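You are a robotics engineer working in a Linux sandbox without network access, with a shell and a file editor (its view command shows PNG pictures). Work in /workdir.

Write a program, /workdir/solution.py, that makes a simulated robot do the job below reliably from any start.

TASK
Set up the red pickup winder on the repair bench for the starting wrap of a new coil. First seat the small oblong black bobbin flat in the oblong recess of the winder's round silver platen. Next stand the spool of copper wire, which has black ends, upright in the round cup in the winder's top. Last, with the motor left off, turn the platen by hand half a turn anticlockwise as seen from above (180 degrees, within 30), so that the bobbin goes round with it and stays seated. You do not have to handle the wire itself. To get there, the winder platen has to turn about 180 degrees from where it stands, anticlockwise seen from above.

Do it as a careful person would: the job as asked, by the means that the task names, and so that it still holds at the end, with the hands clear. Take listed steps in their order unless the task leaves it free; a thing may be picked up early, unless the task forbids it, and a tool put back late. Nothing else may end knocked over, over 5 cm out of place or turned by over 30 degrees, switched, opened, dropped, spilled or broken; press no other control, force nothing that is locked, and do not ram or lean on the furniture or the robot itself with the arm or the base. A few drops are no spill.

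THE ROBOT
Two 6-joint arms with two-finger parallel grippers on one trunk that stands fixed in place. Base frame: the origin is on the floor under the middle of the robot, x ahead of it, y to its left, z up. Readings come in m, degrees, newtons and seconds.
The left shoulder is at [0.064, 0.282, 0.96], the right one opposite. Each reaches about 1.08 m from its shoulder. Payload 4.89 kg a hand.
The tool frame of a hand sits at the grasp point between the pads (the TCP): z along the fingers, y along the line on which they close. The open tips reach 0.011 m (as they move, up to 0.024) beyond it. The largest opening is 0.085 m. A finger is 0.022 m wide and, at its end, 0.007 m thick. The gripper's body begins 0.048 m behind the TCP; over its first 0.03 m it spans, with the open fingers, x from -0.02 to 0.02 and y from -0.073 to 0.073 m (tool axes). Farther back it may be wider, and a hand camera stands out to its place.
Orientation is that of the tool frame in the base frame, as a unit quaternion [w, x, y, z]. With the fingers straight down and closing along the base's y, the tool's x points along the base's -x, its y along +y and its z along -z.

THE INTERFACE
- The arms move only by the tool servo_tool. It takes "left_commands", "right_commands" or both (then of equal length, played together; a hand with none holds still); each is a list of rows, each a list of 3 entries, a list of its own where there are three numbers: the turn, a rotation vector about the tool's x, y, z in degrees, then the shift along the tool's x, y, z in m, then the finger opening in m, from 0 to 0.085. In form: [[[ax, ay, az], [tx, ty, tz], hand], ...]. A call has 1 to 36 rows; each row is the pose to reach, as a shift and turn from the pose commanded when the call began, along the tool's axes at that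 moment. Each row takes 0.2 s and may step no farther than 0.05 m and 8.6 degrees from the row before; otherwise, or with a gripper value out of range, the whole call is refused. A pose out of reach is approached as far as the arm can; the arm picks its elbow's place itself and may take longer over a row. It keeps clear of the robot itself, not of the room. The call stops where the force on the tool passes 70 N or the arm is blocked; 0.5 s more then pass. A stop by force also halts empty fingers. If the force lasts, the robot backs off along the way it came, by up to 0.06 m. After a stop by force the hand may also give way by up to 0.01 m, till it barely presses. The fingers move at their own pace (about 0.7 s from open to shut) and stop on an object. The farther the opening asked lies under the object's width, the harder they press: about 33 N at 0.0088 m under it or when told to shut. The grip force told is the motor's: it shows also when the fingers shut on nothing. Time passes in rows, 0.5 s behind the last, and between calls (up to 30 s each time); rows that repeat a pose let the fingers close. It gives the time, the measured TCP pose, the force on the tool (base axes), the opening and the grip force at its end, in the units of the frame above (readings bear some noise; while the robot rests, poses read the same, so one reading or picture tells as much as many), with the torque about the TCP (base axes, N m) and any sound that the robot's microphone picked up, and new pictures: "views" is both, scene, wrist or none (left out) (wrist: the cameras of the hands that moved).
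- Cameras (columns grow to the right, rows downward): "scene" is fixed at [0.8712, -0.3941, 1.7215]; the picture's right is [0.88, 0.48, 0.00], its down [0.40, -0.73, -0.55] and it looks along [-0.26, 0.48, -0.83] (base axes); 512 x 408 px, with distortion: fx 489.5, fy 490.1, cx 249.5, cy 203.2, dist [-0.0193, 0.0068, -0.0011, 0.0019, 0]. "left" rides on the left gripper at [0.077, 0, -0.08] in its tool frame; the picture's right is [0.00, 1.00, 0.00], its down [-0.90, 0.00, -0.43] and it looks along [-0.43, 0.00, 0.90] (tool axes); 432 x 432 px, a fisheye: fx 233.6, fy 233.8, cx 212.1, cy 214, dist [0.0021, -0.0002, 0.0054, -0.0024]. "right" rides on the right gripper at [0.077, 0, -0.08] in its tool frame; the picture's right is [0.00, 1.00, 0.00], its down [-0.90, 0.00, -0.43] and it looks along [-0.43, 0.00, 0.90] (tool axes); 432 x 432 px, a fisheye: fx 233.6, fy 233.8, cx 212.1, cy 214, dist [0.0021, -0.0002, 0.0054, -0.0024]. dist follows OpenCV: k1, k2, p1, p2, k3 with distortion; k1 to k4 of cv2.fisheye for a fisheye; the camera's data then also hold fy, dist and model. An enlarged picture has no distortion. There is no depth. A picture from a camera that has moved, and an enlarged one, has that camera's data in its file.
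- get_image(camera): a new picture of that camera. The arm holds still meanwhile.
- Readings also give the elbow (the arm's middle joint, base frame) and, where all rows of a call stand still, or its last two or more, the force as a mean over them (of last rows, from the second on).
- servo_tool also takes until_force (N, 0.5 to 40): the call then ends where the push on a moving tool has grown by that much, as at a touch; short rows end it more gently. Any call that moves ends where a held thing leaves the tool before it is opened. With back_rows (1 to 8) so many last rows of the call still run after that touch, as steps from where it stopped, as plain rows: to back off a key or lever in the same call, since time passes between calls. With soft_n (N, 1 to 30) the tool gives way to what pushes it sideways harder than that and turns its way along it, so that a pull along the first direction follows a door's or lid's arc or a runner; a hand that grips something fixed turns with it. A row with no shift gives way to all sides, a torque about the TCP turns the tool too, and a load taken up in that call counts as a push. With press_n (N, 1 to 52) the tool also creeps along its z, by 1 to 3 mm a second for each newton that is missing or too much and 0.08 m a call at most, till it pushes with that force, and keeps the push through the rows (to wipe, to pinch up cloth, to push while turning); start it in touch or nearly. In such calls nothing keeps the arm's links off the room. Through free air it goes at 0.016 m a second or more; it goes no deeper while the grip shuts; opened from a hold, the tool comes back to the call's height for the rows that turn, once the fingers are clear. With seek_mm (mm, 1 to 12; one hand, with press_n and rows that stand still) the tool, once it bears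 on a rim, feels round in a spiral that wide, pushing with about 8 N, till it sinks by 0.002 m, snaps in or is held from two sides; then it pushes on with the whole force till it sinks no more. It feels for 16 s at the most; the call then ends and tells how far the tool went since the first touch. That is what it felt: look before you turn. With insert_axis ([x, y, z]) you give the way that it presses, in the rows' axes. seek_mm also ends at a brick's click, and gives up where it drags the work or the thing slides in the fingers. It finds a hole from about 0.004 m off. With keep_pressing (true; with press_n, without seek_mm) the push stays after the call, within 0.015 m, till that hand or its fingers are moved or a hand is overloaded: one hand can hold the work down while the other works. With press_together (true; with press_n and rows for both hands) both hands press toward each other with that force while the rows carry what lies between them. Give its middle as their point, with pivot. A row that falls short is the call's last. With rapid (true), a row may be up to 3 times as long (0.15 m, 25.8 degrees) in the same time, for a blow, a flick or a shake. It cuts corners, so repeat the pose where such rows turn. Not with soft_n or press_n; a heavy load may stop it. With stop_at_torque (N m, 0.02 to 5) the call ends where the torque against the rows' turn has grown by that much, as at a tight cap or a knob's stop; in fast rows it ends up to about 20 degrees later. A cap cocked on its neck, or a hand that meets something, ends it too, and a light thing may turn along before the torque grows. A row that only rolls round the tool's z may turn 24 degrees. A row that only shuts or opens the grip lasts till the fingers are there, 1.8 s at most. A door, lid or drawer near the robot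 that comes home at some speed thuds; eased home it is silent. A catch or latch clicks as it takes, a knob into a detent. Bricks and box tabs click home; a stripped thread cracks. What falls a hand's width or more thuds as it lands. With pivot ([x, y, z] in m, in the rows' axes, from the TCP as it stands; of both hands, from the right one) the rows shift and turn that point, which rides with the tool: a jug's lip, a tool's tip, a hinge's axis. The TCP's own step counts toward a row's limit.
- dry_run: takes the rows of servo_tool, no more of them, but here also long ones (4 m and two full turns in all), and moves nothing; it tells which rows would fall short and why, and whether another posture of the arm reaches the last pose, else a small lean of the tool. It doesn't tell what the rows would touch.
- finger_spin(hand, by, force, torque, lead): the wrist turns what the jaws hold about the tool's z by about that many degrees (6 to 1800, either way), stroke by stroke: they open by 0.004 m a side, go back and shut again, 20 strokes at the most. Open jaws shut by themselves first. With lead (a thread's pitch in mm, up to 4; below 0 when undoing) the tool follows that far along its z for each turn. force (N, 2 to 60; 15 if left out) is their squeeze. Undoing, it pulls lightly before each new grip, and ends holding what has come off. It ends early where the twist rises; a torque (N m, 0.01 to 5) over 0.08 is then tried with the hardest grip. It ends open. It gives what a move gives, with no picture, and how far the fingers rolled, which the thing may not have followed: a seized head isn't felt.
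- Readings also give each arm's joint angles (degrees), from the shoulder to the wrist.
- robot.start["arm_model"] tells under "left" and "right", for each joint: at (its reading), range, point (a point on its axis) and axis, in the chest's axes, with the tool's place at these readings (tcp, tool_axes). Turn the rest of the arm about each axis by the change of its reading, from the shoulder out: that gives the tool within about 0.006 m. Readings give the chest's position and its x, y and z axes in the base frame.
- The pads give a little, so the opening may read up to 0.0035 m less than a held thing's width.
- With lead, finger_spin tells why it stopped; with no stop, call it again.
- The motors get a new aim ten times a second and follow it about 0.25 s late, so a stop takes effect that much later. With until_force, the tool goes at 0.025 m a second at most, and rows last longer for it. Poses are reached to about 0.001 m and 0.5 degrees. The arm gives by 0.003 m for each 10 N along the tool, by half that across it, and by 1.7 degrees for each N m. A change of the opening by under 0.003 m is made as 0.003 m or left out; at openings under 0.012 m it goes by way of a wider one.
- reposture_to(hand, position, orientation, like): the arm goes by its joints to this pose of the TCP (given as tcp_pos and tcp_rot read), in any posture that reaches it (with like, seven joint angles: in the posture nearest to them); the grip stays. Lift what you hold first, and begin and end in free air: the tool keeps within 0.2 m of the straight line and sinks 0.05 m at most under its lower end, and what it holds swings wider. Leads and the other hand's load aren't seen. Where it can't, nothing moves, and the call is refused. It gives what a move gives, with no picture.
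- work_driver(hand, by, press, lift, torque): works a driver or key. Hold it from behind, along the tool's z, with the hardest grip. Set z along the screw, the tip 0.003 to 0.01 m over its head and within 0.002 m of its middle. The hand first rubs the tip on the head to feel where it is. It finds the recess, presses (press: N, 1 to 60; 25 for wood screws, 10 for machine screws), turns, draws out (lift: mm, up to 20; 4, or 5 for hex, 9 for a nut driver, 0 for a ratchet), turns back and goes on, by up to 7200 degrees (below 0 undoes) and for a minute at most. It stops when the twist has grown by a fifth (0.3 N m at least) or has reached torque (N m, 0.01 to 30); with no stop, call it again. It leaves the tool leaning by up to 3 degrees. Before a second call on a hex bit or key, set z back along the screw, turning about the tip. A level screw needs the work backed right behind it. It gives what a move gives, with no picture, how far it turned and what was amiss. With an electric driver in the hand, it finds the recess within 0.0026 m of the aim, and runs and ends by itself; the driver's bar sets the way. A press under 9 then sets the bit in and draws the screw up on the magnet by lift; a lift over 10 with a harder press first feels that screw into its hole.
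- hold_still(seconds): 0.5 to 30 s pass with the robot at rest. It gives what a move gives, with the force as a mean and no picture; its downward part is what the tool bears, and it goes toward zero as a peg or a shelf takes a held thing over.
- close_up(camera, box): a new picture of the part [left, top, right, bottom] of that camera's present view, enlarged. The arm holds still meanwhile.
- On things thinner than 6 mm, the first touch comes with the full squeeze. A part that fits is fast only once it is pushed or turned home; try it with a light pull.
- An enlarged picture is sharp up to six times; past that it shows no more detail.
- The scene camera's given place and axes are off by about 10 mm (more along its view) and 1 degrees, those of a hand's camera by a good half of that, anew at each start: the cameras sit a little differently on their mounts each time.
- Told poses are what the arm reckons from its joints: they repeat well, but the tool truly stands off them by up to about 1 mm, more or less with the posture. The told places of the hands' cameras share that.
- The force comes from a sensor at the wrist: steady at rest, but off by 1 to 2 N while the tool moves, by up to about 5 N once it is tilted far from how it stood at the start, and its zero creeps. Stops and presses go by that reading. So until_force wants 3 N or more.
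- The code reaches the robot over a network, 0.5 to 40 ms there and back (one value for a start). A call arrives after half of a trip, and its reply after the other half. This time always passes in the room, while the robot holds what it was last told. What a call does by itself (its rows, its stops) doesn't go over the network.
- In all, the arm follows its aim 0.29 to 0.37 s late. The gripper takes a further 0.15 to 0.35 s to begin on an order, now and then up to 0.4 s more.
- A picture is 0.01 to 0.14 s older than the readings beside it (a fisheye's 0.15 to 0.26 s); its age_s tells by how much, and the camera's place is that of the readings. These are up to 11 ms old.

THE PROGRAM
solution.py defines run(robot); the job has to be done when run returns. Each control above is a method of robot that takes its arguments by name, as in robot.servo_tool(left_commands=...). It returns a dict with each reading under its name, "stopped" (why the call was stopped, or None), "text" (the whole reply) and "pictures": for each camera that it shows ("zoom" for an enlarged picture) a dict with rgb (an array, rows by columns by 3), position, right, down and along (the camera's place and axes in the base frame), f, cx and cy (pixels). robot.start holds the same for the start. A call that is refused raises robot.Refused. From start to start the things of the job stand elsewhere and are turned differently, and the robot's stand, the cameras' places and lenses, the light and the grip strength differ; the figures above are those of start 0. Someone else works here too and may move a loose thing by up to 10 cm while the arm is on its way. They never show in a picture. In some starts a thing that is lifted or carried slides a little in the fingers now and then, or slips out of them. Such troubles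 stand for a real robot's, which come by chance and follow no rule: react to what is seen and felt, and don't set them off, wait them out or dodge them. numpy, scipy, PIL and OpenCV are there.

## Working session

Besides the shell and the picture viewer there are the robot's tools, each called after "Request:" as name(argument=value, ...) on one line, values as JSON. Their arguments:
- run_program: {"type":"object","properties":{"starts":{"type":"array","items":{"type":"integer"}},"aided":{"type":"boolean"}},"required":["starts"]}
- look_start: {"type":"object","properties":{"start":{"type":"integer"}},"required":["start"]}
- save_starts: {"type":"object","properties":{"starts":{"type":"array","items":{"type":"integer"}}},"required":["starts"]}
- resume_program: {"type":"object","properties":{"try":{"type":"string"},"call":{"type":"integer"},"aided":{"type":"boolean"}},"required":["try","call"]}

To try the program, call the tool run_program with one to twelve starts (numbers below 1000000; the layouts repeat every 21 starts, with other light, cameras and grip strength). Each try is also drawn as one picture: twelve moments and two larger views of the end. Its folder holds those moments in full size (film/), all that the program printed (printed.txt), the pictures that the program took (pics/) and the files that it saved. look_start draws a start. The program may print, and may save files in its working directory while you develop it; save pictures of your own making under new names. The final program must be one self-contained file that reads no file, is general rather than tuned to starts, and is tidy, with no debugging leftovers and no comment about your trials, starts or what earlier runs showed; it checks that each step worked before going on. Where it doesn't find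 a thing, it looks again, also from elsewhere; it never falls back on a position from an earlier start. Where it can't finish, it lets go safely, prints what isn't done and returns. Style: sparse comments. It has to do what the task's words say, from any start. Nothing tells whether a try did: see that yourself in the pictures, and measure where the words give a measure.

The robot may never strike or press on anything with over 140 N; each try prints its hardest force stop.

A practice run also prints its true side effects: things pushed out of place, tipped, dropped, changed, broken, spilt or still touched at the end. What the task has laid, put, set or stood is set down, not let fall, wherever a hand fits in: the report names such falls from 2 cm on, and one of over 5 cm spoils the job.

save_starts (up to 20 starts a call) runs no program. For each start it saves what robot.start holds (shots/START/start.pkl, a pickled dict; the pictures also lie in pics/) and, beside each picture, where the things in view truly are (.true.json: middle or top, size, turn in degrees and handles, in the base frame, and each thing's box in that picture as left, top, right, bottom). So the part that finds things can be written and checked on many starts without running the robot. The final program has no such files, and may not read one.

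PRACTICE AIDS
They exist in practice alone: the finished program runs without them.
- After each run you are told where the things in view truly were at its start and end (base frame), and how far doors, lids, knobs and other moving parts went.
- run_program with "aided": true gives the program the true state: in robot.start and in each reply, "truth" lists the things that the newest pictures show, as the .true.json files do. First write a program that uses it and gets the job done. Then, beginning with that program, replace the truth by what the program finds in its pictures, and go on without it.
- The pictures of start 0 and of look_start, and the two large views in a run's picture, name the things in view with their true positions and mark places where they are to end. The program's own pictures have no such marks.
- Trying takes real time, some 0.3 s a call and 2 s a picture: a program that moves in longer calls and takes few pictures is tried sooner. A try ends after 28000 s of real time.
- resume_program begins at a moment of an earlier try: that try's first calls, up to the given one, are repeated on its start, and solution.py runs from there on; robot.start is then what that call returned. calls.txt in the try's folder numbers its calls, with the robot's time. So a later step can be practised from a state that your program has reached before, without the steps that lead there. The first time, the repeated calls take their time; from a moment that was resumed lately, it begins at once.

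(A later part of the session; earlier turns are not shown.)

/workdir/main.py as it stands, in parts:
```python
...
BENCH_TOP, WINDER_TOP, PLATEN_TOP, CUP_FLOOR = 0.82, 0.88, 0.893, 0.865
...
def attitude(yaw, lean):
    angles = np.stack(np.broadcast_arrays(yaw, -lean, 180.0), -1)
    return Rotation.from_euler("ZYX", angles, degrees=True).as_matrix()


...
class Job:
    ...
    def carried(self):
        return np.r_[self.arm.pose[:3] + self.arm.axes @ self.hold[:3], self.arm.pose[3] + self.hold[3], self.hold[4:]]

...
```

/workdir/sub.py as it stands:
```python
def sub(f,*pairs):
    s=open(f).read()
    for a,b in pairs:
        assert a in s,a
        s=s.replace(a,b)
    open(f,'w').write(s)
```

```bash
cd /workdir; cat src/e_job.py; cat dev.py; cat drop.py; cat mk.sh lg.sh
```

```text
class Job:
    def __init__(self, robot):
        self.robot, self.arm, self.planner = robot, Arm(robot, "left"), Planner(robot.start)
        self.mount = np.zeros(6)
        self.seats, self.known = {}, {}
        self.held = self.hold = self.first_yaw = None

    def on_bench(self, x, y, z):
        platen, yaw = self.planner.winder
        return platen * [1, 1, 0] + spin(yaw) @ [x, y, z]

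    def level(self, points):
        """The height of what lies under each point."""
        on_platen = np.linalg.norm((points[..., :3] - self.planner.winder[0])[..., :2], axis=-1) < PLATEN_RADIUS
        return np.where(on_platen, PLATEN_TOP, np.where(self.planner.over(points, FURNITURE[1:2]), WINDER_TOP, BENCH_TOP))

    def avoid_all_but(self, thing):
        self.planner.loose = [spheres_of(other, state) for other, state in self.known.items() if other is not thing]

    def travel(self, goal):
        self.avoid_all_but(self.held)
        way = self.planner.route(self.arm.pose, goal, max(self.arm.opening, self.arm.grip), self.load())
        if way is None:
            raise Trouble("there is no free way for the arm")
        self.check(self.arm.follow(way, 0.025 if self.held else 0.035))

    def check(self, stop=None):
        thing = self.held
        if thing and (self.arm.opening < thing.width / 2 or SLIPPED in (stop or "")):
            self.known[thing], self.held = self.carried(), None
            raise Trouble(f"the {thing.name} is not in the fingers")
        if stop:
            raise Trouble(stop)

    def look(self):
        return View(self.robot.get_image(camera="left")["pictures"]["left"], self.arm, self.mount)

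    def look_from(self, poses, gap=0.03):
        """A view from the first of the poses that is free."""
        self.avoid_all_but(None)
        free = np.array(poses)[self.planner.clearance(np.array(poses), OPEN) > gap]
        if not len(free):
            raise Trouble("there is no room to look")
        self.travel(free[0])
        return self.look()

    def look_at(self, point, yaw, lean, distance):
        sight = CAMERA + distance * CAMERA_SIGHT
        return self.look_from([pose_at(point - [back, 0, 0], yaw, lean, sight) for back in np.arange(0, 0.3, 0.02)])

    def look_down_on(self, point, height):
        now = self.planner.unwound(self.arm.pose)[3]
        ways = sorted(itertools.product(np.arange(0, 0.2, 0.04), range(90, 331, 30), range(-5, 56, 15)),
                      key=lambda way: 5000 * way[0] + abs(way[1] - now) + 8 * abs(way[2] - 10))
        above = np.r_[point[:2], self.level(point) + height]
        return self.look_from([pose_at(above - [back, 0, 0], yaw, lean, CAMERA) for back, yaw, lean in ways], gap=0.02)

    def look_into_seat(self, thing, height=0.0):
        """The hand is held as for setting down, so that errors of the camera cancel."""
        if thing is Spool:
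            pose = pose_at(self.on_bench(*CUP_OFFSET, CUP_FLOOR + 0.08), 315, 50)
        else:
            pose = pose_at(self.on_bench(0, 0, PLATEN_TOP + 0.04), 270 + self.planner.winder[1], 55, PAD_CORNER)
        return self.look_from([raised(pose, height + more) for more in (0, 0.02, 0.04)], gap=0.002)

    def survey(self):
        """Finds the winder and calibrates the hand's camera on the things around it."""
        self.check(Arm(self.robot, "right").move(np.array([0.36, -0.46, 1.25, 180, 0])))
        views, platen = [], None
        for pose in ([0.50, 0.05, 1.19, 180, 0], [0.60, 0.05, 1.15, 180, -15],
                     [0.58, -0.10, 1.15, 200, -20], [0.58, 0.22, 1.15, 160, -20]):
            if platen is None or len(views) < 2:
                views.append(self.look_from([pose]))
                found = find_platen(views[-1])
                platen = platen if found is None else found
        if platen is None:
            raise Trouble("the winder is not in sight")
        self.planner.winder = platen, 0.0
        middle = self.on_bench(-0.13, -0.02, 0.87)
        for distance in (0.27, 0.23):
            views += [self.look_at(middle, *way, distance) for way in ((120, 10), (180, 15), (225, 25), (270, 35), (310, 50))]
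            self.mount[:], matches = calibrate(views, middle)
            if matches > 150:
                break
        platen = fit_disc(views[-2], redness, platen, PLATEN_RADIUS, (0.025, 0.012, 0.006, 0.003))[0]
        self.planner.winder = platen, winder_yaw(views[-2], platen)
        for thing in (Bobbin, Spool):
            self.measure_seat(thing)
        self.first_yaw = self.seats[Bobbin][3]
        self.find(Spool)

    def measure_seat(self, thing):
        feature, guess, radius = {Bobbin: (redness, self.planner.winder[0], PLATEN_RADIUS),
                                  Spool: (paleness, self.on_bench(*CUP_OFFSET, CUP_FLOOR), 0.029)}[thing]
        for height in (0, 0.015, 0.03):
            view = self.look_into_seat(thing, height)
            centre, share = fit_disc(view, feature, guess, radius)
            if share > 0.6:
                break
        else:
            raise Trouble(f"the seat of the {thing.name} is not in sight")
        self.seats[thing] = resting(centre + thing.half * UP, 315)
        if thing is Bobbin:
            self.mount[:3] += range_error(view, centre)
            self.seats[thing][3] = recess_yaw(view, centre, near=270)

    def spot(self, view, thing):
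        """(state, merit) of matches for the thing on the bench, the winder and its platen."""
        over, found = self.planner.over, []
        for x, y, level, half in ((-0.25, 0.05, BENCH_TOP, 0.42), (-0.025, -0.06, WINDER_TOP, 0.2), (0, 0, PLATEN_TOP, 0.12)):
            found += find_thing(view, thing, self.on_bench(x, y, level), half, lambda points: (
                (self.level(points) == level) & over(points, FURNITURE[:1]) & ~over(points, CLUTTER[3:])))
        return found

    def guesses(self, thing):
        """Where the thing was last, then plain matches while looking round, then the doubtful ones."""
        if thing in self.known:
            yield self.known[thing]
        doubtful = []
        for x, y in ((-0.48, -0.1), (-0.22, -0.15), (-0.48, 0.14), (-0.05, -0.06), (-0.55, 0.32)):
            matches = self.spot(self.look_down_on(self.on_bench(x, y, 0), 0.32), thing)
            yield from (state for state, merit in matches if merit > thing.sure)
            doubtful += [match for match in matches if match[1] <= thing.sure]
        yield from (state for state, _ in sorted(doubtful, key=lambda match: -match[1])[:3])

    def find(self, thing):
        """The thing's state as seen from close above."""
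        found = []
        for guess in self.guesses(thing):
            matches = self.spot(self.look_down_on(guess, 0.18 + 2 * thing.half), thing)
            state, merit = best(matches)
            if merit > thing.sure / 2 and np.linalg.norm((state - guess)[:2]) > 0.04:
                state, merit = best(self.spot(self.look_down_on(state, 0.18 + 2 * thing.half), thing))
            found.append((state, merit))
            if merit > thing.sure:
                break
        state, merit = best(found)
        if merit < thing.sure / 2:
            raise Trouble(f"the {thing.name} is not in sight")
        self.known[thing] = state
        return state

    def grasp_pose(self, thing, state, turn, lean):
        point, pad = thing.contact(state, turn, lean)
        if self.level(state) == PLATEN_TOP:
            point[2] = max(point[2], PLATEN_TOP + Bobbin.seat_depth + 0.001)
        return pose_at(point, state[3] + turn, lean, pad)

    def choose_grasp(self, thing, state, groups, gap=0.006):
        """(turn, lean, opening) of a free grasp, or None."""
        self.avoid_all_but(thing)
        clearance = self.planner.clearance
        for lean, opening, turns in groups:
            poses = np.array([self.grasp_pose(thing, state, turn, lean) for turn in turns])
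            gaps = np.min([clearance(raised(poses, height), opening, fingers=False) for height in (0, 0.04, 0.09)], 0)
            free = (gaps > gap) & (clearance(raised(poses, 0.015), opening, leads=False) > gap / 2) & (
                clearance(poses, opening, leads=False) > 0)
            if free.any():
                swings = np.abs([self.planner.unwound(pose)[3] - self.seats[thing][3] for pose in poses])
                return turns[np.argmax(np.where(free, np.minimum(gaps, 0.02) * 1e4 - swings, -1e3))], lean, opening
        return None

    def pick(self, thing, state, grasp):
        if grasp is None:
            raise Trouble(f"the hand has no room at the {thing.name}")
        turn, lean, opening = grasp
        self.arm.set_grip(opening)
        self.travel(raised(self.grasp_pose(thing, state, turn, lean), thing.hover))
        for height in (thing.low, 0.0):
            if height or lean > -10:
                state, share = fit_thing(self.look(), thing, state, thing.slack)
                if share < 0.45:
                    raise Trouble(f"the {thing.name} is not where it was seen")
                self.known[thing] = state
            goal = raised(self.grasp_pose(thing, state, turn, lean), height)
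            self.check(self.arm.move(goal, step=0.005 + height / 4, until_force=4))
        self.arm.set_grip(0.0)
        self.held = thing
        self.note_hold(state if thing is Bobbin else resting(state[:3], self.arm.pose[3]))
        widest = np.ptp(placed(thing.corners(0), state) @ self.arm.axes[:, 1])
        stop = "the fingers have not closed on it"
        if thing.width - 0.003 < self.arm.opening < widest + 0.003:
            stop = self.arm.move(raised(self.arm.pose, 0.022), step=0.005, until_force=10)
        if stop:
            self.release()
        self.check(stop)

    def note_hold(self, state):
        if abs(wrap(state[3] - self.arm.pose[3])) > 135:
            state = np.r_[state[:3], state[3] + 180, -state[4:]]
        self.hold = np.r_[(state[:3] - self.arm.pose[:3]) @ self.arm.axes, state[3] - self.arm.pose[3], state[4:]]

    def carried(self):
        return np.r_[self.arm.pose[:3] + self.arm.axes @ self.hold[:3], self.arm.pose[3] + self.hold[3], self.hold[4:]]

    def load(self):
        if self.held is None:
            return None
        spheres = spheres_of(self.held, self.carried())
        return np.c_[(spheres[:, :3] - self.arm.pose[:3]) @ self.arm.axes, spheres[:, 3]]

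    def pose_for(self, state, tip=0):
        return pose_at(state[:3], state[3] - self.hold[3], self.arm.pose[4] + abs(tip), self.hold[:3])

    def measure_hold(self):
        """Sees where the held thing is; returns how far it has slid down."""
        thing, view, before = self.held, self.look(), self.carried()
        slack = [0.005, 0.005, 0.01, min(thing.slack[3], 3), 0.3, 0.05, 0.01]
        guesses = [np.r_[before[:3] - sag * thing.half * UP, before[3:]] for sag in (0, 0.3, 0.6, 0.9)]
        state, share = best(fit_thing(view, thing, guess, slack, (0.005, 0.003, 0.002, 0.001)) for guess in guesses)
        if share < 0.5 or self.arm.opening > thing.width + 0.0014:
            raise Trouble(f"the {thing.name} sits badly in the fingers")
        self.note_hold(state)
        return before[2] - state[2]

    def lower(self, depth):
        """Lowers the held thing till it touches."""
        stop = self.arm.move(raised(self.arm.pose, -depth), step=0.001, until_force=3)
        self.check(stop if stop and SLIPPED in stop else None)

    def release(self):
        self.known[self.held], self.held = self.carried(), None
        self.arm.set_grip(min(self.arm.opening + 0.018, OPEN))
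        self.rise()

    def rise(self):
        self.arm.move(raised(self.arm.pose, np.clip(1.0 - self.arm.pose[2], 0, 0.055)), step=0.012)
        self.arm.set_grip(OPEN)

    def put_down(self):
        self.lower(self.arm.pose[2] - BENCH_TOP)
        self.release()

    def set_aside(self, tip=0):
        """Sets the held thing down on clear bench where it can be taken well, rolled by tip degrees."""
        thing, here = self.held, self.carried()
        roll = wrap(here[5] + np.sign(wrap(-here[3] + self.arm.pose[3])) * tip)
        spots = [resting(self.on_bench(x, y, BENCH_TOP + thing.half + 0.007), here[3] + turn, roll)
                 for x in np.arange(-0.56, -0.19, 0.03) for y in np.arange(-0.18, 0.25, 0.03) for turn in range(-90, 91, 30)]
        spots = [spot for spot in spots if self.planner.risk(spheres_of(thing, spot)).max() < 3]
        self.avoid_all_but(thing)
        for spot in sorted(spots, key=lambda spot: np.linalg.norm((spot - here)[:4] * [1, 1, 0, 0.001])):
            goal = raised(self.pose_for(spot, tip), 0.02)
            roomy = self.planner.clearance(np.array([goal, raised(goal, 0.04)]), OPEN, self.load()).min() > 0.012
            if roomy and self.choose_grasp(thing, spot, thing.grasps(spot)[:1], gap=0.016):
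                self.travel(goal)
                return self.put_down()
        raise Trouble("there is no clear place on the bench")

    def let_go(self):
        for way in (self.set_aside, self.put_down):
            try:
                if self.held:
                    return way()
            except Trouble as trouble:
                print(f"While letting go: {trouble}.")
        self.rise()

    def insert(self):
        thing = self.held
        seat = self.seats[thing]
        gate = resting(seat[:3] + spin(self.planner.winder[1]) @ thing.gate, seat[3])
        self.travel(self.pose_for(gate))
        for along, across in thing.shifts:
            self.measure_hold()
            goal = self.pose_for(resting(seat[:3] + spin(seat[3]) @ [along, across, 0] / 1000, seat[3]))
            above = raised(goal, thing.gate[2])
            self.check(self.arm.move(above, raised(goal, thing.seat_depth + 0.008), step=0.01))
            self.check(self.arm.move(raised(goal, thing.seat_depth + 0.007)))
            self.lower(thing.seat_depth + 0.02)
            pads_over_rim = (self.arm.pose[:3] + self.arm.axes @ PAD_CORNER - seat[:3])[2] + thing.half - thing.seat_depth
            if self.arm.pose[2] - goal[2] < thing.seat_depth - 0.005 or pads_over_rim < 0.0015:
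                return self.release()
            self.check(self.arm.move(above, self.pose_for(gate), step=0.012))
        self.set_aside()
        self.measure_seat(thing)

    def is_seated(self, thing):
        seat = self.seats[thing]
        view = self.look_into_seat(thing, 0.02)
        if thing is Spool:
            state, share = fit_thing(view, thing, seat, [0.005, 0.005, 0.01, 0.1, 0.05, 0.05, 0.01])
            return share > 0.5 and np.linalg.norm((state - seat)[:2]) < 0.005 and abs(state[2] - seat[2]) < 0.006
        state, merit = best(find_thing(view, thing, seat[:3] - thing.half * UP, 0.08, lambda _: True))
        if merit < 0.3 or np.linalg.norm((state - seat)[:2]) > 0.004:
            return False
        top = lambda x: placed(oblong(0.0675, 0.0165, 0.009), x)
        state, share = fit_outline(self.look_at(seat[:3], 180, -25, 0.22), paleness, top, seat[:6],
                                   [1e-4, 0.002, 0.01, 0.1, 10, 0.1], (0.005, 0.003, 0.0015), least=6)
        return share > 0.25 and abs(state[2] - seat[2]) < 0.004 and abs(state[4]) < 3

    def handle(self, thing):
        """Takes the thing up and seats it, or else leaves it better placed for the next try."""
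        state = self.find(thing)
        grasp = self.choose_grasp(thing, state, thing.grasps(state))
        self.pick(thing, state, grasp or self.choose_grasp(thing, state, thing.makeshifts))
        if grasp is None:
            self.set_aside()
        elif not is_upright(state):
            self.set_aside(tip=90)
        elif self.measure_hold() > thing.slide:
            self.put_down()
        else:
            self.insert()

    def put(self, thing):
        for _ in range(16):
            try:
                self.handle(thing)
            except Trouble as trouble:
                print(f"With the {thing.name}: {trouble}.")
                self.let_go()
            near = thing in self.known and np.linalg.norm((self.known[thing] - self.seats[thing])[:2]) < 0.05
            if near and self.is_seated(thing):
                return
        raise Trouble(f"the {thing.name} could not be seated")

    def stroke(self, start, sweep):
        """Draws the platen round with the shut fingertips, beside the recess."""
        platen = self.seats[Bobbin][:3] - Bobbin.half * UP
        arc = [pose_at(platen + spin(azimuth) @ [0.044, 0, 0], 305, 35, PAD_CORNER)
               for azimuth in np.linspace(start, start + sweep, int(abs(sweep) / 5) + 2)]
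        self.arm.set_grip(0.0)
        self.travel(raised(arc[0], 0.04))
        self.check(self.arm.move(raised(arc[0], 0.008), step=0.01))
        self.arm.move(raised(arc[0], -0.006), step=0.001, until_force=4)
        touch = self.arm.pose[2] - arc[0][2]
        if touch < 0.003:
            self.arm.play([raised(pose, touch - 0.001) for pose in arc])
        self.rise()

    def turn(self):
        seat = self.known[Bobbin] = self.seats[Bobbin]
        for _ in range(8):
            left = self.first_yaw + 180 - seat[3]
            if abs(left) < 10:
                break
            side = 125 if left > 0 else 180
            start = side + wrap(seat[3] + 45 - side, 90)
            sweep = min(left + 1, 92, 230 - start)
            self.stroke(start, sweep)
            seat[3] = recess_yaw(self.look_into_seat(Bobbin), seat[:3] - Bobbin.half * UP, near=seat[3] + sweep / 2)
        turned = seat[3] - self.first_yaw
        print(f"The platen has turned by {turned:.0f} degrees.")
        if abs(180 - turned) > 20:
            raise Trouble("the platen does not follow the fingers")
        for thing in (Bobbin, Spool):
            if not self.is_seated(thing):
                raise Trouble(f"the {thing.name} is no longer seated")


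def run(robot):
    job = Job(robot)
    steps = [("finding the things", job.survey), ("seating the bobbin", lambda: job.put(Bobbin)),
             ("standing the spool in its cup", lambda: job.put(Spool)), ("turning the platen", job.turn)]
    try:
        while steps:
            steps[0][1]()
            steps.pop(0)
        job.travel(np.array([0.55, 0.2, 1.12, 270, 30]))
    except (Trouble, robot.Refused) as trouble:
        job.let_go()
        print(f"Stopped: {trouble}.")
    print("Not done: " + ", ".join(name for name, _ in steps) + "." if steps else "Done.")


import pickle, sys, traceback, time
LOG = []
class Spy:
    def __init__(s, robot):
        s.r, s.start, s.Refused, s.n, s.truth = robot, robot.start, robot.Refused, 0, {}
        s.note(robot.start)
    def note(s, reply):
        s.last = reply
        for t in reply.get('truth', []): s.truth[t['name']] = t
    def __getattr__(s, name):
        def call(**k):
            s.n += 1
            k = HOOK(s, name, k)
            reply = getattr(s.r, name)(**k); s.note(reply)
            if reply.get('stopped'): print('  [%d] stop: %s' % (s.n, reply['stopped'][:90]))
            return reply
        return call
HOOK = lambda s, name, k: k
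NAMES = {Bobbin: 'pickup bobbin', Spool: 'copper wire spool'}
JOB = []
def _wrap(name, after):
    f = getattr(Job, name)
    def g(self, *a, **k):
        r = f(self, *a, **k); after(self, r, *a); return r
    setattr(Job, name, g)
def _err(j, thing, state):
    t = j.robot.truth.get(NAMES[thing])
    if t is None or state is None: return 'no truth' if state is not None else 'none'
    return 'err %s dyaw %.1f tilt %s at %s' % (((state[:3] - t['centre']) * 1000).round(1), wrap(state[3] - t['yaw'], 180) if thing is Bobbin else 0, t['tilt'], np.array(t['centre']))
def _look(j, view):
    JOB[:] = [j]
    T = j.robot.truth
    tag = [f.name for f in traceback.extract_stack() if f.name not in ('g', '_look', 'look', 'look_from', 'look_at', 'look_down_on', 'look_into_seat')][-1]
    LOG.append(dict(n=j.robot.n, tag=tag, pose=j.arm.pose, axes=j.arm.axes, opening=j.arm.opening, held=j.held and j.held.name, seats={k.name: v.copy() for k, v in j.seats.items()}, winder=j.planner.winder,
                    truth={k: T[k] for k in T if 'bobbin' in k or 'spool' in k or 'platen' in k}))
_wrap('look', _look)
_wrap('find', lambda j, r, thing: print('[%d] found' % j.robot.n, thing.name, 'roll %.0f' % r[5], _err(j, thing, r)))
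_wrap('spot', lambda j, r, view, thing: best(r)[1] > thing.sure or print('[%d] spot' % j.robot.n, thing.name, '%.2f' % best(r)[1]))
_wrap('pick', lambda j, r, thing, state, grasp: print('[%d] picked' % j.robot.n, thing.name, grasp, j.arm.pose[3].round(0), j.arm.opening))
_wrap('measure_hold', lambda j, r: print('[%d] hold' % j.robot.n, round(r * 1000, 1), 'pitch %.1f' % j.hold[4], (j.arm.axes @ j.hold[:3] @ spin(j.arm.pose[3]) * 1000).round(1), j.arm.opening, _err(j, j.held, j.carried())))
_wrap('lower', lambda j, r, *a: print('[%d] touch: corner %.1f bottom %.1f' % (j.robot.n, (j.arm.pose[:3] + j.arm.axes @ PAD_CORNER)[2] * 1000, (j.carried()[2] - j.held.half) * 1000)))
_wrap('is_seated', lambda j, r, thing: print('[%d] seated' % j.robot.n, thing.name, r, _err(j, thing, j.seats[thing])))
_wrap('set_aside', lambda j, r, *a: print('[%d] set aside' % j.robot.n))
_wrap('stroke', lambda j, r, *a: print('[%d] stroke' % j.robot.n, np.round(a)))
def _seats(j, r):
    T = j.robot.truth
    print('mount', (j.mount * [1e3, 1e3, 1e3, 57, 57, 57]).round(1), 'yaw %.1f' % j.planner.winder[1], 'recess %.1f' % j.seats[Bobbin][3],
          *[((j.seats[k][:2] - T[n]['top'][:2]) * 1000).round(1) for k, n in ((Bobbin, 'winder platen recess'), (Spool, 'winder spool cup')) if n in T],
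          *[((j.planner.winder[0][:2] - T[n]['top'][:2]) * 1000).round(1) for n in ('winder platen recess',) if n in T])
_wrap('survey', _seats)
_run = run
def run(robot):
    sys.stdout = open('out.txt', 'w', buffering=1)
    np.set_printoptions(precision=4, suppress=True, linewidth=200)
    spy = Spy(robot)
    try:
        _run(spy)
    except Exception:
        print(traceback.format_exc())
    finally:
        print('platen', spy.truth.get('winder platen', {}).get('now'), 'calls', spy.n)
        pickle.dump(dict(log=LOG, mount=JOB[0].mount), open('log.pkl', 'wb'))

import random
DROP = dict(at=None, want={Bobbin: 1, Spool: 1}, zone=(0.03, 1.0))
_play = Arm.play
def play(self, poses, **k):
    j = JOB[0] if JOB else None
    names = [f.name for f in traceback.extract_stack()]
    if j and j.held and 'insert' in names and 'follow' in names and DROP['want'][j.held] > 0:
        P = np.array(poses); base = BENCH_TOP + j.held.half + j.held.pad_height - (attitude(*P[0, 3:]) @ j.held.pad)[2]
        local = (P[:, :3] - j.planner.winder[0])
        rows = [i for i in range(2, len(P) - 2) if P[i, 2] - base > 0.05 and local[i, 0] > -0.2 and np.linalg.norm(P[i] - P[i - 1]) > 0]
        if rows:
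            DROP['want'][j.held] -= 1
            i = max(random.choice(rows) - 1, 1)
            r = self.robot; orig = r.r.servo_tool; count = [0]
            def hook(s, name, kw):
                if name == 'servo_tool':
                    for row in kw['left_commands']:
                        if count[0] >= i: row[2] = j.held.width + 0.012
                        count[0] += 1
                return kw
            global HOOK
            HOOK = hook
            _play(self, list(P[:i + 3]) + [P[min(i + 2, len(P) - 1)]] * 3)
            HOOK = lambda s, name, k: k
            self.grip = j.held.width + 0.012
            print('DROP', j.held.name, (P[min(i + 2, len(P) - 1), :3] - j.planner.winder[0]).round(3))
            return 'the held thing left the tool'
    return _play(self, poses, **k)
Arm.play = play
cd /workdir; cat src/a_head.py src/b_arm.py src/c_see.py src/d_find.py src/e_job.py > main.py; cat main.py "$@" > solution.py; python -m py_compile solution.py
for d in "$@"; do echo "== $d"; grep -v "force on the tool changed\|^seated?\|stroke" runs/$d/out.txt | cut -c1-135; done
```

```bash
cd /workdir; sed -i 's/if merit < 0.3 or np.linalg.norm((state - seat)\[:2\]) > 0.004:/if merit < 0.3 or np.linalg.norm((state - seat)[:2]) > 0.008:/' src/e_job.py; grep -n "0.008:" src/e_job.py; sh mk.sh dev.py; ls; cat sub.py pv.py dl.py
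```

```text
287:        if merit < 0.3 or np.linalg.norm((state - seat)[:2]) > 0.008:
__pycache__
cal0.py
dev.py
dl.py
drop.py
drop1.py
ex.py
gather.py
geo.py
kin.py
lg.sh
lib0.py
main.py
mk.sh
mont.py
mot0.py
ov.py
pics
pv.py
runs
shots
solution.py
src
src_v1
start0
sub.py
t1.py
t10.py
t11.py
t12.py
t12_a.pkl
t12_b.pkl
t13.py
t14.py
t15.py
t2.py
t3.py
t4.py
t5.pkl
t5.py
t6.py
t7.py
t8.py
t9.py
t_kin.py
t_mask.py
t_plan.py
t_plan2.py
t_see.py
x3.npy
def sub(f,*pairs):
    s=open(f).read()
    for a,b in pairs:
        assert a in s,a
        s=s.replace(a,b)
    open(f,'w').write(s)
# usage: pv.py ncols run:call,call,... (call may be a tag)
from dl import *
import sys
A=[]
for a in sys.argv[2:]:
    run,calls=a.split(':');r0,s0=run.split('_')
    for d,log in recs('runs/%03d_start%s'%(int(r0),s0)):
        for c in calls.split(','):
            for r in [r for r in log if str(r['n'])==c or r['tag']==c]:
                im=cv2.imread(r['file']);im=np.uint8(255*(im/255)**0.8);cv2.putText(im,'%s:%d %s'%(run,r['n'],r['tag']),(3,14),0,0.5,(0,255,255),1);A.append(im)
sheet(A,int(sys.argv[1]))
from main import *
from lib0 import loadpic
np.set_printoptions(precision=4,suppress=True,linewidth=200)
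CA=np.array([[0,-0.9032,-0.4293],[1,0,0],[0,-0.4293,0.9032]])
class FakeArm:
    def __init__(s,p,opening):
        F=np.stack([p['right'],p['down'],p['along']],1);s.axes=F@CA.T;s.pose=np.r_[p['position']-s.axes@CAMERA,0,0];s.opening=opening
def view(f,mount,opening=0.085):
    p=loadpic(f);return View(p,FakeArm(p,opening),mount)
def show(v,shapes,s=1.5,col=(0,255,0)):
    im=cv2.resize(v.picture['rgb'][:,:,::-1],None,fx=s,fy=s,interpolation=cv2.INTER_CUBIC)
    for X in shapes:
        uv=np.float32((v.project(X)+0.5)*s-0.5);h=cv2.convexHull(uv)
        cv2.polylines(im,[np.int32(np.round(h*16))],True,col,1,cv2.LINE_AA,4)
    return im
def sheet(ims,n,f='pics/a.png'):
    ims=list(ims)
    while len(ims)%n: ims.append(np.zeros_like(ims[0]))
    cv2.imwrite(f,np.vstack([np.hstack(ims[i:i+n]) for i in range(0,len(ims),n)]))
import pickle,glob
B,S='pickup bobbin','copper wire spool'
class LA:
    def __init__(s,r): s.pose,s.axes,s.opening=r['pose'],r['axes'],r['opening']
def recs(pattern,calibrated=True):
    for d in sorted(glob.glob(pattern),key=lambda d:(d.split('_')[0],int(d.split('start')[1]))):
        try: L=pickle.load(open(d+'/log.pkl','rb'))
        except FileNotFoundError: continue
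        m=L['mount'].copy() if calibrated else np.zeros(6)
        for r,f in zip(L['log'],sorted(glob.glob(d+'/pics/*_left.png'))[1:]):
            r['dir']=d;r['mount']=m;r['file']=f
        yield d,L['log']
def V(r): return View(loadpic(r['file']),LA(r),r['mount'])
def tP(log): 
    for r in log[::-1]:
        if 'winder platen recess' in r['truth']: return np.array(r['truth']['winder platen recess']['top'])
```

Request:
run_program(starts=[7,14,3], aided=true)

```text
start 7: the program ran to its end; ended at 214 s after 95 calls; force stops 0; side effects: none; picture: runs/016_start7/film.png
truly, at the start (base frame, m): pickup bobbin middle [0.384, 0.186, 0.829], turned -91.0 degrees; winder platen recess top [0.9, 0.075, 0.893], turned -90.0 degrees; copper wire spool middle [0.41, 0.006, 0.847], turned -153.0 degrees; winder spool cup top [0.925, -0.075, 0.865], turned -90.0 degrees; winder platen middle [0.9, 0.075, 0.89], turned to -0.0 degrees (shut 0.0, open 360.0); yellow patch cable middle [0.562, 0.038, 0.823]; cable tester test button middle [0.658, 0.282, 0.868], slid to -0.0 (shut 0.0, open 0.002); pickup winder run switch middle [0.815, -0.095, 0.885], turned to -7.0 degrees (shut -7.0, open 7.0); green patch cable middle [0.562, 0.289, 0.823]; nine volt battery middle [0.671, 0.063, 0.846], turned -90.0 degrees; green patch cable second jack middle [0.54, 0.41, 0.827], turned -179.0 degrees; green patch cable first jack middle [0.585, 0.41, 0.827], turned 0.0 degrees; pickup winder speed knob middle [0.82, -0.025, 0.888], turned to 0.0 degrees (shut 0.0, open 270.0); yellow patch cable second jack middle [0.54, 0.16, 0.827], turned -1.0 degrees; nine volt battery middle [0.671, 0.099, 0.846], turned -90.0 degrees; component tester test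 button middle [0.622, 0.46, 0.851], slid to -0.0 (shut 0.0, open 0.002)
truly, at the end (base frame, m): pickup bobbin middle [0.901, 0.074, 0.902], turned 83.0 degrees; winder platen recess top [0.9, 0.075, 0.893], turned 83.0 degrees; copper wire spool middle [0.926, -0.075, 0.892], turned -138.0 degrees; winder spool cup top [0.925, -0.075, 0.865], turned -90.0 degrees; winder platen middle [0.9, 0.075, 0.89], turned to 172.9 degrees (shut 0.0, open 360.0); cable tester test button middle [0.658, 0.282, 0.868], slid to -0.0 (shut 0.0, open 0.002); yellow patch cable second jack middle [0.54, 0.16, 0.827], turned -1.0 degrees; rechargeable aa cell middle [0.671, 0.207, 0.848], turned -90.0 degrees; rechargeable aa cell middle [0.671, 0.171, 0.848], turned -90.0 degrees; yellow patch cable first jack middle [0.585, 0.16, 0.827], turned -1.0 degrees; alkaline aa cell middle [0.671, 0.135, 0.848], turned -90.0 degrees; green patch cable middle [0.562, 0.289, 0.823]; six v six valve middle [0.719, 0.149, 0.865], turned -90.0 degrees; el eighty-four valve middle [0.719, 0.178, 0.86], turned -90.0 degrees; nine volt battery middle [0.671, 0.099, 0.846], turned -90.0 degrees; twelve ax seven valve middle [0.719, 0.207, 0.85], turned -90.0 degrees
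truly, parts that move: winder platen turns from 0 (shut) to 360 (open) degrees: -0 at the start, -0 to 172.9 on the way, 172.9 at the end; cable tester test button slides from 0 (shut) to 2 (open) mm: -0 at the start, -0 to -0 on the way, -0 at the end; pickup winder run switch turns from -7 (shut) to 7 (open) degrees: -7 at the start, -7 to -7 on the way, -7 at the end; pickup winder speed knob turns from 0 (shut) to 270 (open) degrees: 0 at the start, 0 to 0 on the way, 0 at the end; component tester test button slides from 0 (shut) to 2 (open) mm: -0 at the start, -0 to -0 on the way, -0 at the end; component tester clamp lever turns from 0 (shut) to 70 (open) degrees: 0 at the start, 0 to 0 on the way, 0 at the end; pickup winder reset button slides from 0 (shut) to 2 (open) mm: -0 at the start, -0 to -0 on the way, -0 at the end; valve tester test button slides from 0 (shut) to 2 (open) mm: -0 at the start, -0 to -0 on the way, -0 at the end

start 14: the program ran to its end; ended at 210 s after 94 calls; force stops 0; side effects: none; picture: runs/016_start14/film.png
truly, at the start (base frame, m): pickup bobbin middle [0.365, 0.025, 0.829], turned -159.0 degrees; winder platen recess top [0.9, 0.075, 0.893], turned -90.0 degrees; copper wire spool middle [0.525, -0.097, 0.847], turned -145.0 degrees; winder spool cup top [0.925, -0.075, 0.865], turned -90.0 degrees; winder platen middle [0.9, 0.075, 0.89], turned to -0.0 degrees (shut 0.0, open 360.0); cable tester test button middle [0.658, 0.282, 0.868], slid to -0.0 (shut 0.0, open 0.002); yellow patch cable second jack middle [0.54, 0.16, 0.827], turned -1.0 degrees; yellow patch cable first jack middle [0.585, 0.16, 0.827], turned -1.0 degrees; green patch cable middle [0.562, 0.289, 0.823];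 rechargeable aa cell middle [0.671, 0.207, 0.848], turned -90.0 degrees; rechargeable aa cell middle [0.671, 0.171, 0.848], turned -90.0 degrees; alkaline aa cell middle [0.671, 0.135, 0.848], turned -90.0 degrees; nine volt battery middle [0.671, 0.099, 0.846], turned -90.0 degrees; el eighty-four valve middle [0.719, 0.178, 0.86], turned -90.0 degrees; six v six valve middle [0.719, 0.149, 0.865], turned -90.0 degrees; cable tester middle [0.68, 0.32, 0.842], turned -90.0 degrees
truly, at the end (base frame, m): pickup bobbin middle [0.9, 0.075, 0.902], turned 86.0 degrees; winder platen recess top [0.9, 0.075, 0.893], turned 85.0 degrees; copper wire spool middle [0.926, -0.076, 0.892], turned -128.0 degrees; winder spool cup top [0.925, -0.075, 0.865], turned -90.0 degrees; winder platen middle [0.9, 0.075, 0.89], turned to 174.9 degrees (shut 0.0, open 360.0); cable tester test button middle [0.658, 0.282, 0.868], slid to -0.0 (shut 0.0, open 0.002); rechargeable aa cell middle [0.671, 0.207, 0.848], turned -90.0 degrees; yellow patch cable second jack middle [0.54, 0.16, 0.827], turned -1.0 degrees; rechargeable aa cell middle [0.671, 0.171, 0.848], turned -90.0 degrees; yellow patch cable first jack middle [0.585, 0.16, 0.827], turned -1.0 degrees; alkaline aa cell middle [0.671, 0.135, 0.848], turned -90.0 degrees; green patch cable middle [0.562, 0.289, 0.823]; six v six valve middle [0.719, 0.149, 0.865], turned -90.0 degrees; el eighty-four valve middle [0.719, 0.178, 0.86], turned -90.0 degrees; nine volt battery middle [0.671, 0.099, 0.846], turned -90.0 degrees; twelve ax seven valve middle [0.719, 0.207, 0.85], turned -90.0 degrees
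truly, parts that move: winder platen turns from 0 (shut) to 360 (open) degrees: -0 at the start, -0.1 to 175.1 on the way, 174.9 at the end; cable tester test button slides from 0 (shut) to 2 (open) mm: -0 at the start, -0 to -0 on the way, -0 at the end; pickup winder reset button slides from 0 (shut) to 2 (open) mm: -0 at the start, -0 to -0 on the way, -0 at the end; pickup winder speed knob turns from 0 (shut) to 270 (open) degrees: 0 at the start, 0 to 0 on the way, 0 at the end; valve tester test button slides from 0 (shut) to 2 (open) mm: -0 at the start, -0 to -0 on the way, -0 at the end; pickup winder run switch turns from -7 (shut) to 7 (open) degrees: -7 at the start, -7 to -7 on the way, -7 at the end; valve tester needle turns from 0 (shut) to 84 (open) degrees: 0 at the start, 0 to 0 on the way, 0 at the end

start 3: the program ran to its end; ended at 230 s after 97 calls; force stops 0; side effects: none; picture: runs/016_start3/film.png
truly, at the start (base frame, m): pickup bobbin middle [0.328, -0.094, 0.829], turned 45.0 degrees; winder platen recess top [0.85, 0.075, 0.893], turned -90.0 degrees; copper wire spool middle [0.617, -0.073, 0.847], turned -59.0 degrees; winder spool cup top [0.875, -0.075, 0.865], turned -90.0 degrees; winder platen middle [0.85, 0.075, 0.89], turned to -0.0 degrees (shut 0.0, open 360.0); cable tester test button middle [0.608, 0.282, 0.868], slid to -0.0 (shut 0.0, open 0.002); rechargeable aa cell middle [0.621, 0.207, 0.848], turned -90.0 degrees; cable tester middle [0.63, 0.32, 0.842], turned -90.0 degrees; rechargeable aa cell middle [0.621, 0.171, 0.848], turned -90.0 degrees; el eighty-four valve middle [0.669, 0.178, 0.86], turned -90.0 degrees; twelve ax seven valve middle [0.669, 0.207, 0.85], turned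 -90.0 degrees; green patch cable middle [0.512, 0.289, 0.823]; six v six valve middle [0.669, 0.149, 0.865], turned -90.0 degrees; alkaline aa cell middle [0.621, 0.135, 0.848], turned -90.0 degrees; component tester clamp lever middle [0.655, 0.435, 0.88], turned to 0.0 degrees (shut 0.0, open 70.0); yellow patch cable first jack middle [0.535, 0.16, 0.827], turned -1.0 degrees
truly, at the end (base frame, m): pickup bobbin middle [0.849, 0.075, 0.902], turned -93.0 degrees; winder platen recess top [0.85, 0.075, 0.893], turned 86.0 degrees; copper wire spool middle [0.875, -0.076, 0.892], turned -59.0 degrees; winder spool cup top [0.875, -0.075, 0.865], turned -90.0 degrees; winder platen middle [0.85, 0.075, 0.89], turned to 176.2 degrees (shut 0.0, open 360.0); cable tester test button middle [0.608, 0.282, 0.868], slid to -0.0 (shut 0.0, open 0.002); rechargeable aa cell middle [0.621, 0.207, 0.848], turned -90.0 degrees; rechargeable aa cell middle [0.621, 0.171, 0.848], turned -90.0 degrees; alkaline aa cell middle [0.621, 0.135, 0.848], turned -90.0 degrees; six v six valve middle [0.669, 0.149, 0.865], turned -90.0 degrees; el eighty-four valve middle [0.669, 0.178, 0.86], turned -90.0 degrees; yellow patch cable first jack middle [0.535, 0.16, 0.827], turned -1.0 degrees; twelve ax seven valve middle [0.669, 0.207, 0.85], turned -90.0 degrees; nine volt battery middle [0.621, 0.099, 0.846], turned -90.0 degrees; yellow patch cable second jack middle [0.49, 0.16, 0.827], turned -1.0 degrees; green patch cable middle [0.512, 0.289, 0.823]
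truly, parts that move: winder platen turns from 0 (shut) to 360 (open) degrees: -0 at the start, -0.2 to 176.3 on the way, 176.2 at the end; cable tester test button slides from 0 (shut) to 2 (open) mm: -0 at the start, -0 to -0 on the way, -0 at the end; component tester clamp lever turns from 0 (shut) to 70 (open) degrees: 0 at the start, 0 to 0 on the way, 0 at the end; pickup winder reset button slides from 0 (shut) to 2 (open) mm: -0 at the start, -0 to -0 on the way, -0 at the end; pickup winder speed knob turns from 0 (shut) to 270 (open) degrees: 0 at the start, 0 to 0 on the way, 0 at the end; pickup winder run switch turns from -7 (shut) to 7 (open) degrees: -7 at the start, -7 to -7 on the way, -7 at the end; valve tester test button slides from 0 (shut) to 2 (open) mm: -0 at the start, -0 to -0 on the way, -0 at the end; valve tester needle turns from 0 (shut) to 84 (open) degrees: 0 at the start, 0 to 0 on the way, 0 at the end
```

```bash
cd /workdir; sh lg.sh 016_start7 016_start14 016_start3
```

```text
== 016_start7
[23] found spool roll -0 err [-2.3 -0.5  0. ] dyaw 0.0 tilt 0 at [0.41  0.006 0.847]
mount [ -0.2   0.8 -10.2  -0.    0.8  -0.6] yaw 0.0 recess 270.4 [-1.9  0.4] [-1.9 -1.2] [-4.4 -0.6]
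[27] found bobbin roll 0 err [-1.9 -0.9 -0. ] dyaw 0.2 tilt 0 at [0.384 0.186 0.829]
[35] picked bobbin (180, 55, 0.052) -90.0 0.016
[36] hold 0.3 pitch 0.0 [ 13.9  -2.  -18.7] 0.016 err [-1.1 -0.2 -0.3] dyaw 0.3 tilt 0 at [0.382 0.186 0.851]
[38] hold 1.9 pitch -0.0 [ 14.1  -1.8 -20.6] 0.016 err [-1.8 -0.9 -0.2] dyaw 0.1 tilt 1 at [0.864 0.076 0.927]
[41] touch: corner 900.3 bottom 893.5
[48] seated bobbin True err [-0.9 -0.6  0. ] dyaw 0.4 tilt 0 at [0.899 0.076 0.902]
[50] found spool roll 0 err [-2.1 -0.2  0. ] dyaw 0.0 tilt 0 at [0.41  0.006 0.847]
[58] picked spool (300, 50, 0.085) -60.0 0.0531
[59] hold 0.9 pitch -0.0 [ -0.6  -1.2 -20. ] 0.0531 err [-2.6  0.3 -0.5] dyaw 0.0 tilt 0 at [0.409 0.005 0.869]
[62] hold -0.4 pitch 0.0 [ -0.5  -0.9 -19.7] 0.0531 err [-1.8 -0.7 -0.2] dyaw 0.0 tilt 0 at [ 0.925 -0.076  0.931]
[65] touch: corner 887.7 bottom 864.8
[70] seated spool True err [-2.9 -1.2  0. ] dyaw 0.0 tilt 0 at [ 0.926 -0.075  0.892]
The platen has turned by 173 degrees.
[92] seated bobbin True err [-2.9  1.4  0. ] dyaw 0.3 tilt 0 at [0.901 0.074 0.902]
[94] seated spool True err [-2.9 -1.2  0. ] dyaw 0.0 tilt 0 at [ 0.926 -0.075  0.892]
Done.
platen 172.9 calls 95
== 016_start14
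[23] found spool roll -0 err [-0.5  0.5  0.7] dyaw 0.0 tilt 0 at [ 0.525 -0.097  0.847]
mount [-4.  -3.7  6.3  0.1 -0.3  0.1] yaw 0.2 recess 270.5 [-0.4  0.9] [-0.4 -0.2] [-2.4  0.9]
[27] found bobbin roll -0 err [-0.3  0.5 -0. ] dyaw 0.2 tilt 0 at [0.365 0.025 0.829]
[35] picked bobbin (180, 55, 0.052) -158.0 0.0161
[36] hold 0.4 pitch 0.0 [ 13.8  -0.9 -18.3] 0.0161 err [ 0.1  0.8 -0.5] dyaw 0.3 tilt 1 at [0.364 0.026 0.851]
[38] hold 4.2 pitch -0.0 [ 13.4  -0.4 -22.4] 0.0161 err [-0.6  0.8 -0.4] dyaw -0.4 tilt 2 at [0.865 0.075 0.929]
[41] touch: corner 902.9 bottom 894.2
[48] seated bobbin True err [-0.4  0.9  0. ] dyaw -0.5 tilt 0 at [0.9   0.075 0.902]
[50] found spool roll 0 err [0.1 1.  0. ] dyaw 0.0 tilt 0 at [ 0.525 -0.097  0.847]
[58] picked spool (300, 50, 0.085) -60.0 0.0532
[59] hold 0.3 pitch -0.0 [  0.3  -0.1 -19.2] 0.0532 err [-0.9  0.6  0.3] dyaw 0.0 tilt 1 at [ 0.526 -0.096  0.869]
[61] hold 0.5 pitch -0.0 [  0.5  -0.  -19.7] 0.0532 err [-1.6  1.2  1.1] dyaw 0.0 tilt 2 at [ 0.926 -0.077  0.931]
[64] touch: corner 889.3 bottom 866.5
[69] seated spool True err [-1.4  0.8  0. ] dyaw 0.0 tilt 0 at [ 0.926 -0.076  0.892]
The platen has turned by 175 degrees.
[91] seated bobbin True err [-0.4  0.9  0. ] dyaw -0.5 tilt 0 at [0.9   0.075 0.902]
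[93] seated spool True err [-1.4  0.8  0. ] dyaw 0.0 tilt 0 at [ 0.926 -0.076  0.892]
Done.
platen 174.9 calls 94
== 016_start3
[22] spot spool 0.23
[26] found spool roll 0 err [0.4 0.8 0.8] dyaw 0.0 tilt 0 at [ 0.617 -0.073  0.847]
mount [-5.4  3.6 -3.4  0.   0.3 -0.4] yaw 0.1 recess 270.5 [0.1 1.4] [ 0.3 -0.1] [-1.4  1.4]
[30] found bobbin roll -0 err [ 0.7  0.9 -0. ] dyaw 0.6 tilt 0 at [ 0.328 -0.094  0.829]
[38] picked bobbin (180, 55, 0.052) -134.0 0.0161
[39] hold 0.9 pitch 0.0 [ 13.5  -0.7 -20. ] 0.0161 err [ 0.7  1.1 -0.6] dyaw 0.7 tilt 0 at [ 0.327 -0.093  0.85 ]
[41] hold -1.2 pitch 0.1 [ 13.3   0.  -18.8] 0.0161 err [0.2 1.7 0. ] dyaw 0.6 tilt 0 at [0.815 0.074 0.932]
[44] touch: corner 901.6 bottom 896.7
[51] seated bobbin True err [-0.9  2.4  0. ] dyaw -0.5 tilt 0 at [0.851 0.074 0.902]
[53] found spool roll 0 err [0.6 0.8 0.8] dyaw 0.0 tilt 0 at [ 0.617 -0.073  0.847]
[61] picked spool (315, 50, 0.085) -45.0 0.0532
[62] hold 0.7 pitch -0.0 [  0.6   0.4 -20.1] 0.0532 err [-0.7  0.9  0.3] dyaw 0.0 tilt 0 at [ 0.618 -0.073  0.869]
[64] hold 0.0 pitch -0.0 [  0.4   0.8 -20.1] 0.0532 err [-0.   1.5  0.1] dyaw 0.0 tilt 0 at [ 0.875 -0.076  0.932]
[67] touch: corner 888.6 bottom 865.4
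[72] seated spool True err [0.3 0.9 0. ] dyaw 0.0 tilt 0 at [ 0.875 -0.076  0.892]
The platen has turned by 176 degrees.
[94] seated bobbin True err [1.1 1.4 0. ] dyaw -0.4 tilt 0 at [0.849 0.075 0.902]
[96] seated spool True err [0.3 0.9 0. ] dyaw 0.0 tilt 0 at [ 0.875 -0.076  0.892]
Done.
platen 176.2 calls 97
```

```bash
cd /workdir; python - <<'E'
from sub import sub
sub('drop.py',("base = BENCH_TOP + j.held.half + j.held.pad_height - (attitude(*P[0, 3:]) @ j.held.pad)[2]","base = BENCH_TOP + j.held.half - (j.carried()[2] - self.pose[2])"),
("want={Bobbin: 1, Spool: 1}","want={Bobbin: 1, Spool: 0}"))
E
sh mk.sh dev.py drop.py; cat drop1.py
```

```text
def _run(robot):
    job = Job(robot); job.survey(); random.seed(robot.start['left_tcp_pos'][0] + 1)
    DROP['want'] = {Bobbin: 9, Spool: 9}
    for thing in (Bobbin, Spool):
        for n in range(3):
            try:
                job.pick(thing)
                if job.measure_hold() > thing.slide: job.put_down()
                elif job.arm.pose[4] > min(thing.leans) - 2: job.insert()
                else: job.set_aside()
            except Trouble as t:
                print('trouble', t); job.let_go()
            try:
                job.look_down_on(job.known[thing])
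            except Trouble as t: print(t)
            t = robot.truth[NAMES[thing]]
            print('LANDED', thing.name, (np.array(t['centre']) - job.planner.winder[0] * [1, 1, 0]).round(3), 'yaw', t['yaw'], 'tilt', t['tilt'], 'call', robot.n)
            if t['tilt'] > 8 or t['centre'][2] < 0.8:
                job.known[thing][:3] = t['centre']; job.known[thing][3] = t['yaw'] * (thing is Bobbin)
                try: job.look_down_on(np.array(t['centre']))
                except Trouble as t: print(t)
                break
```

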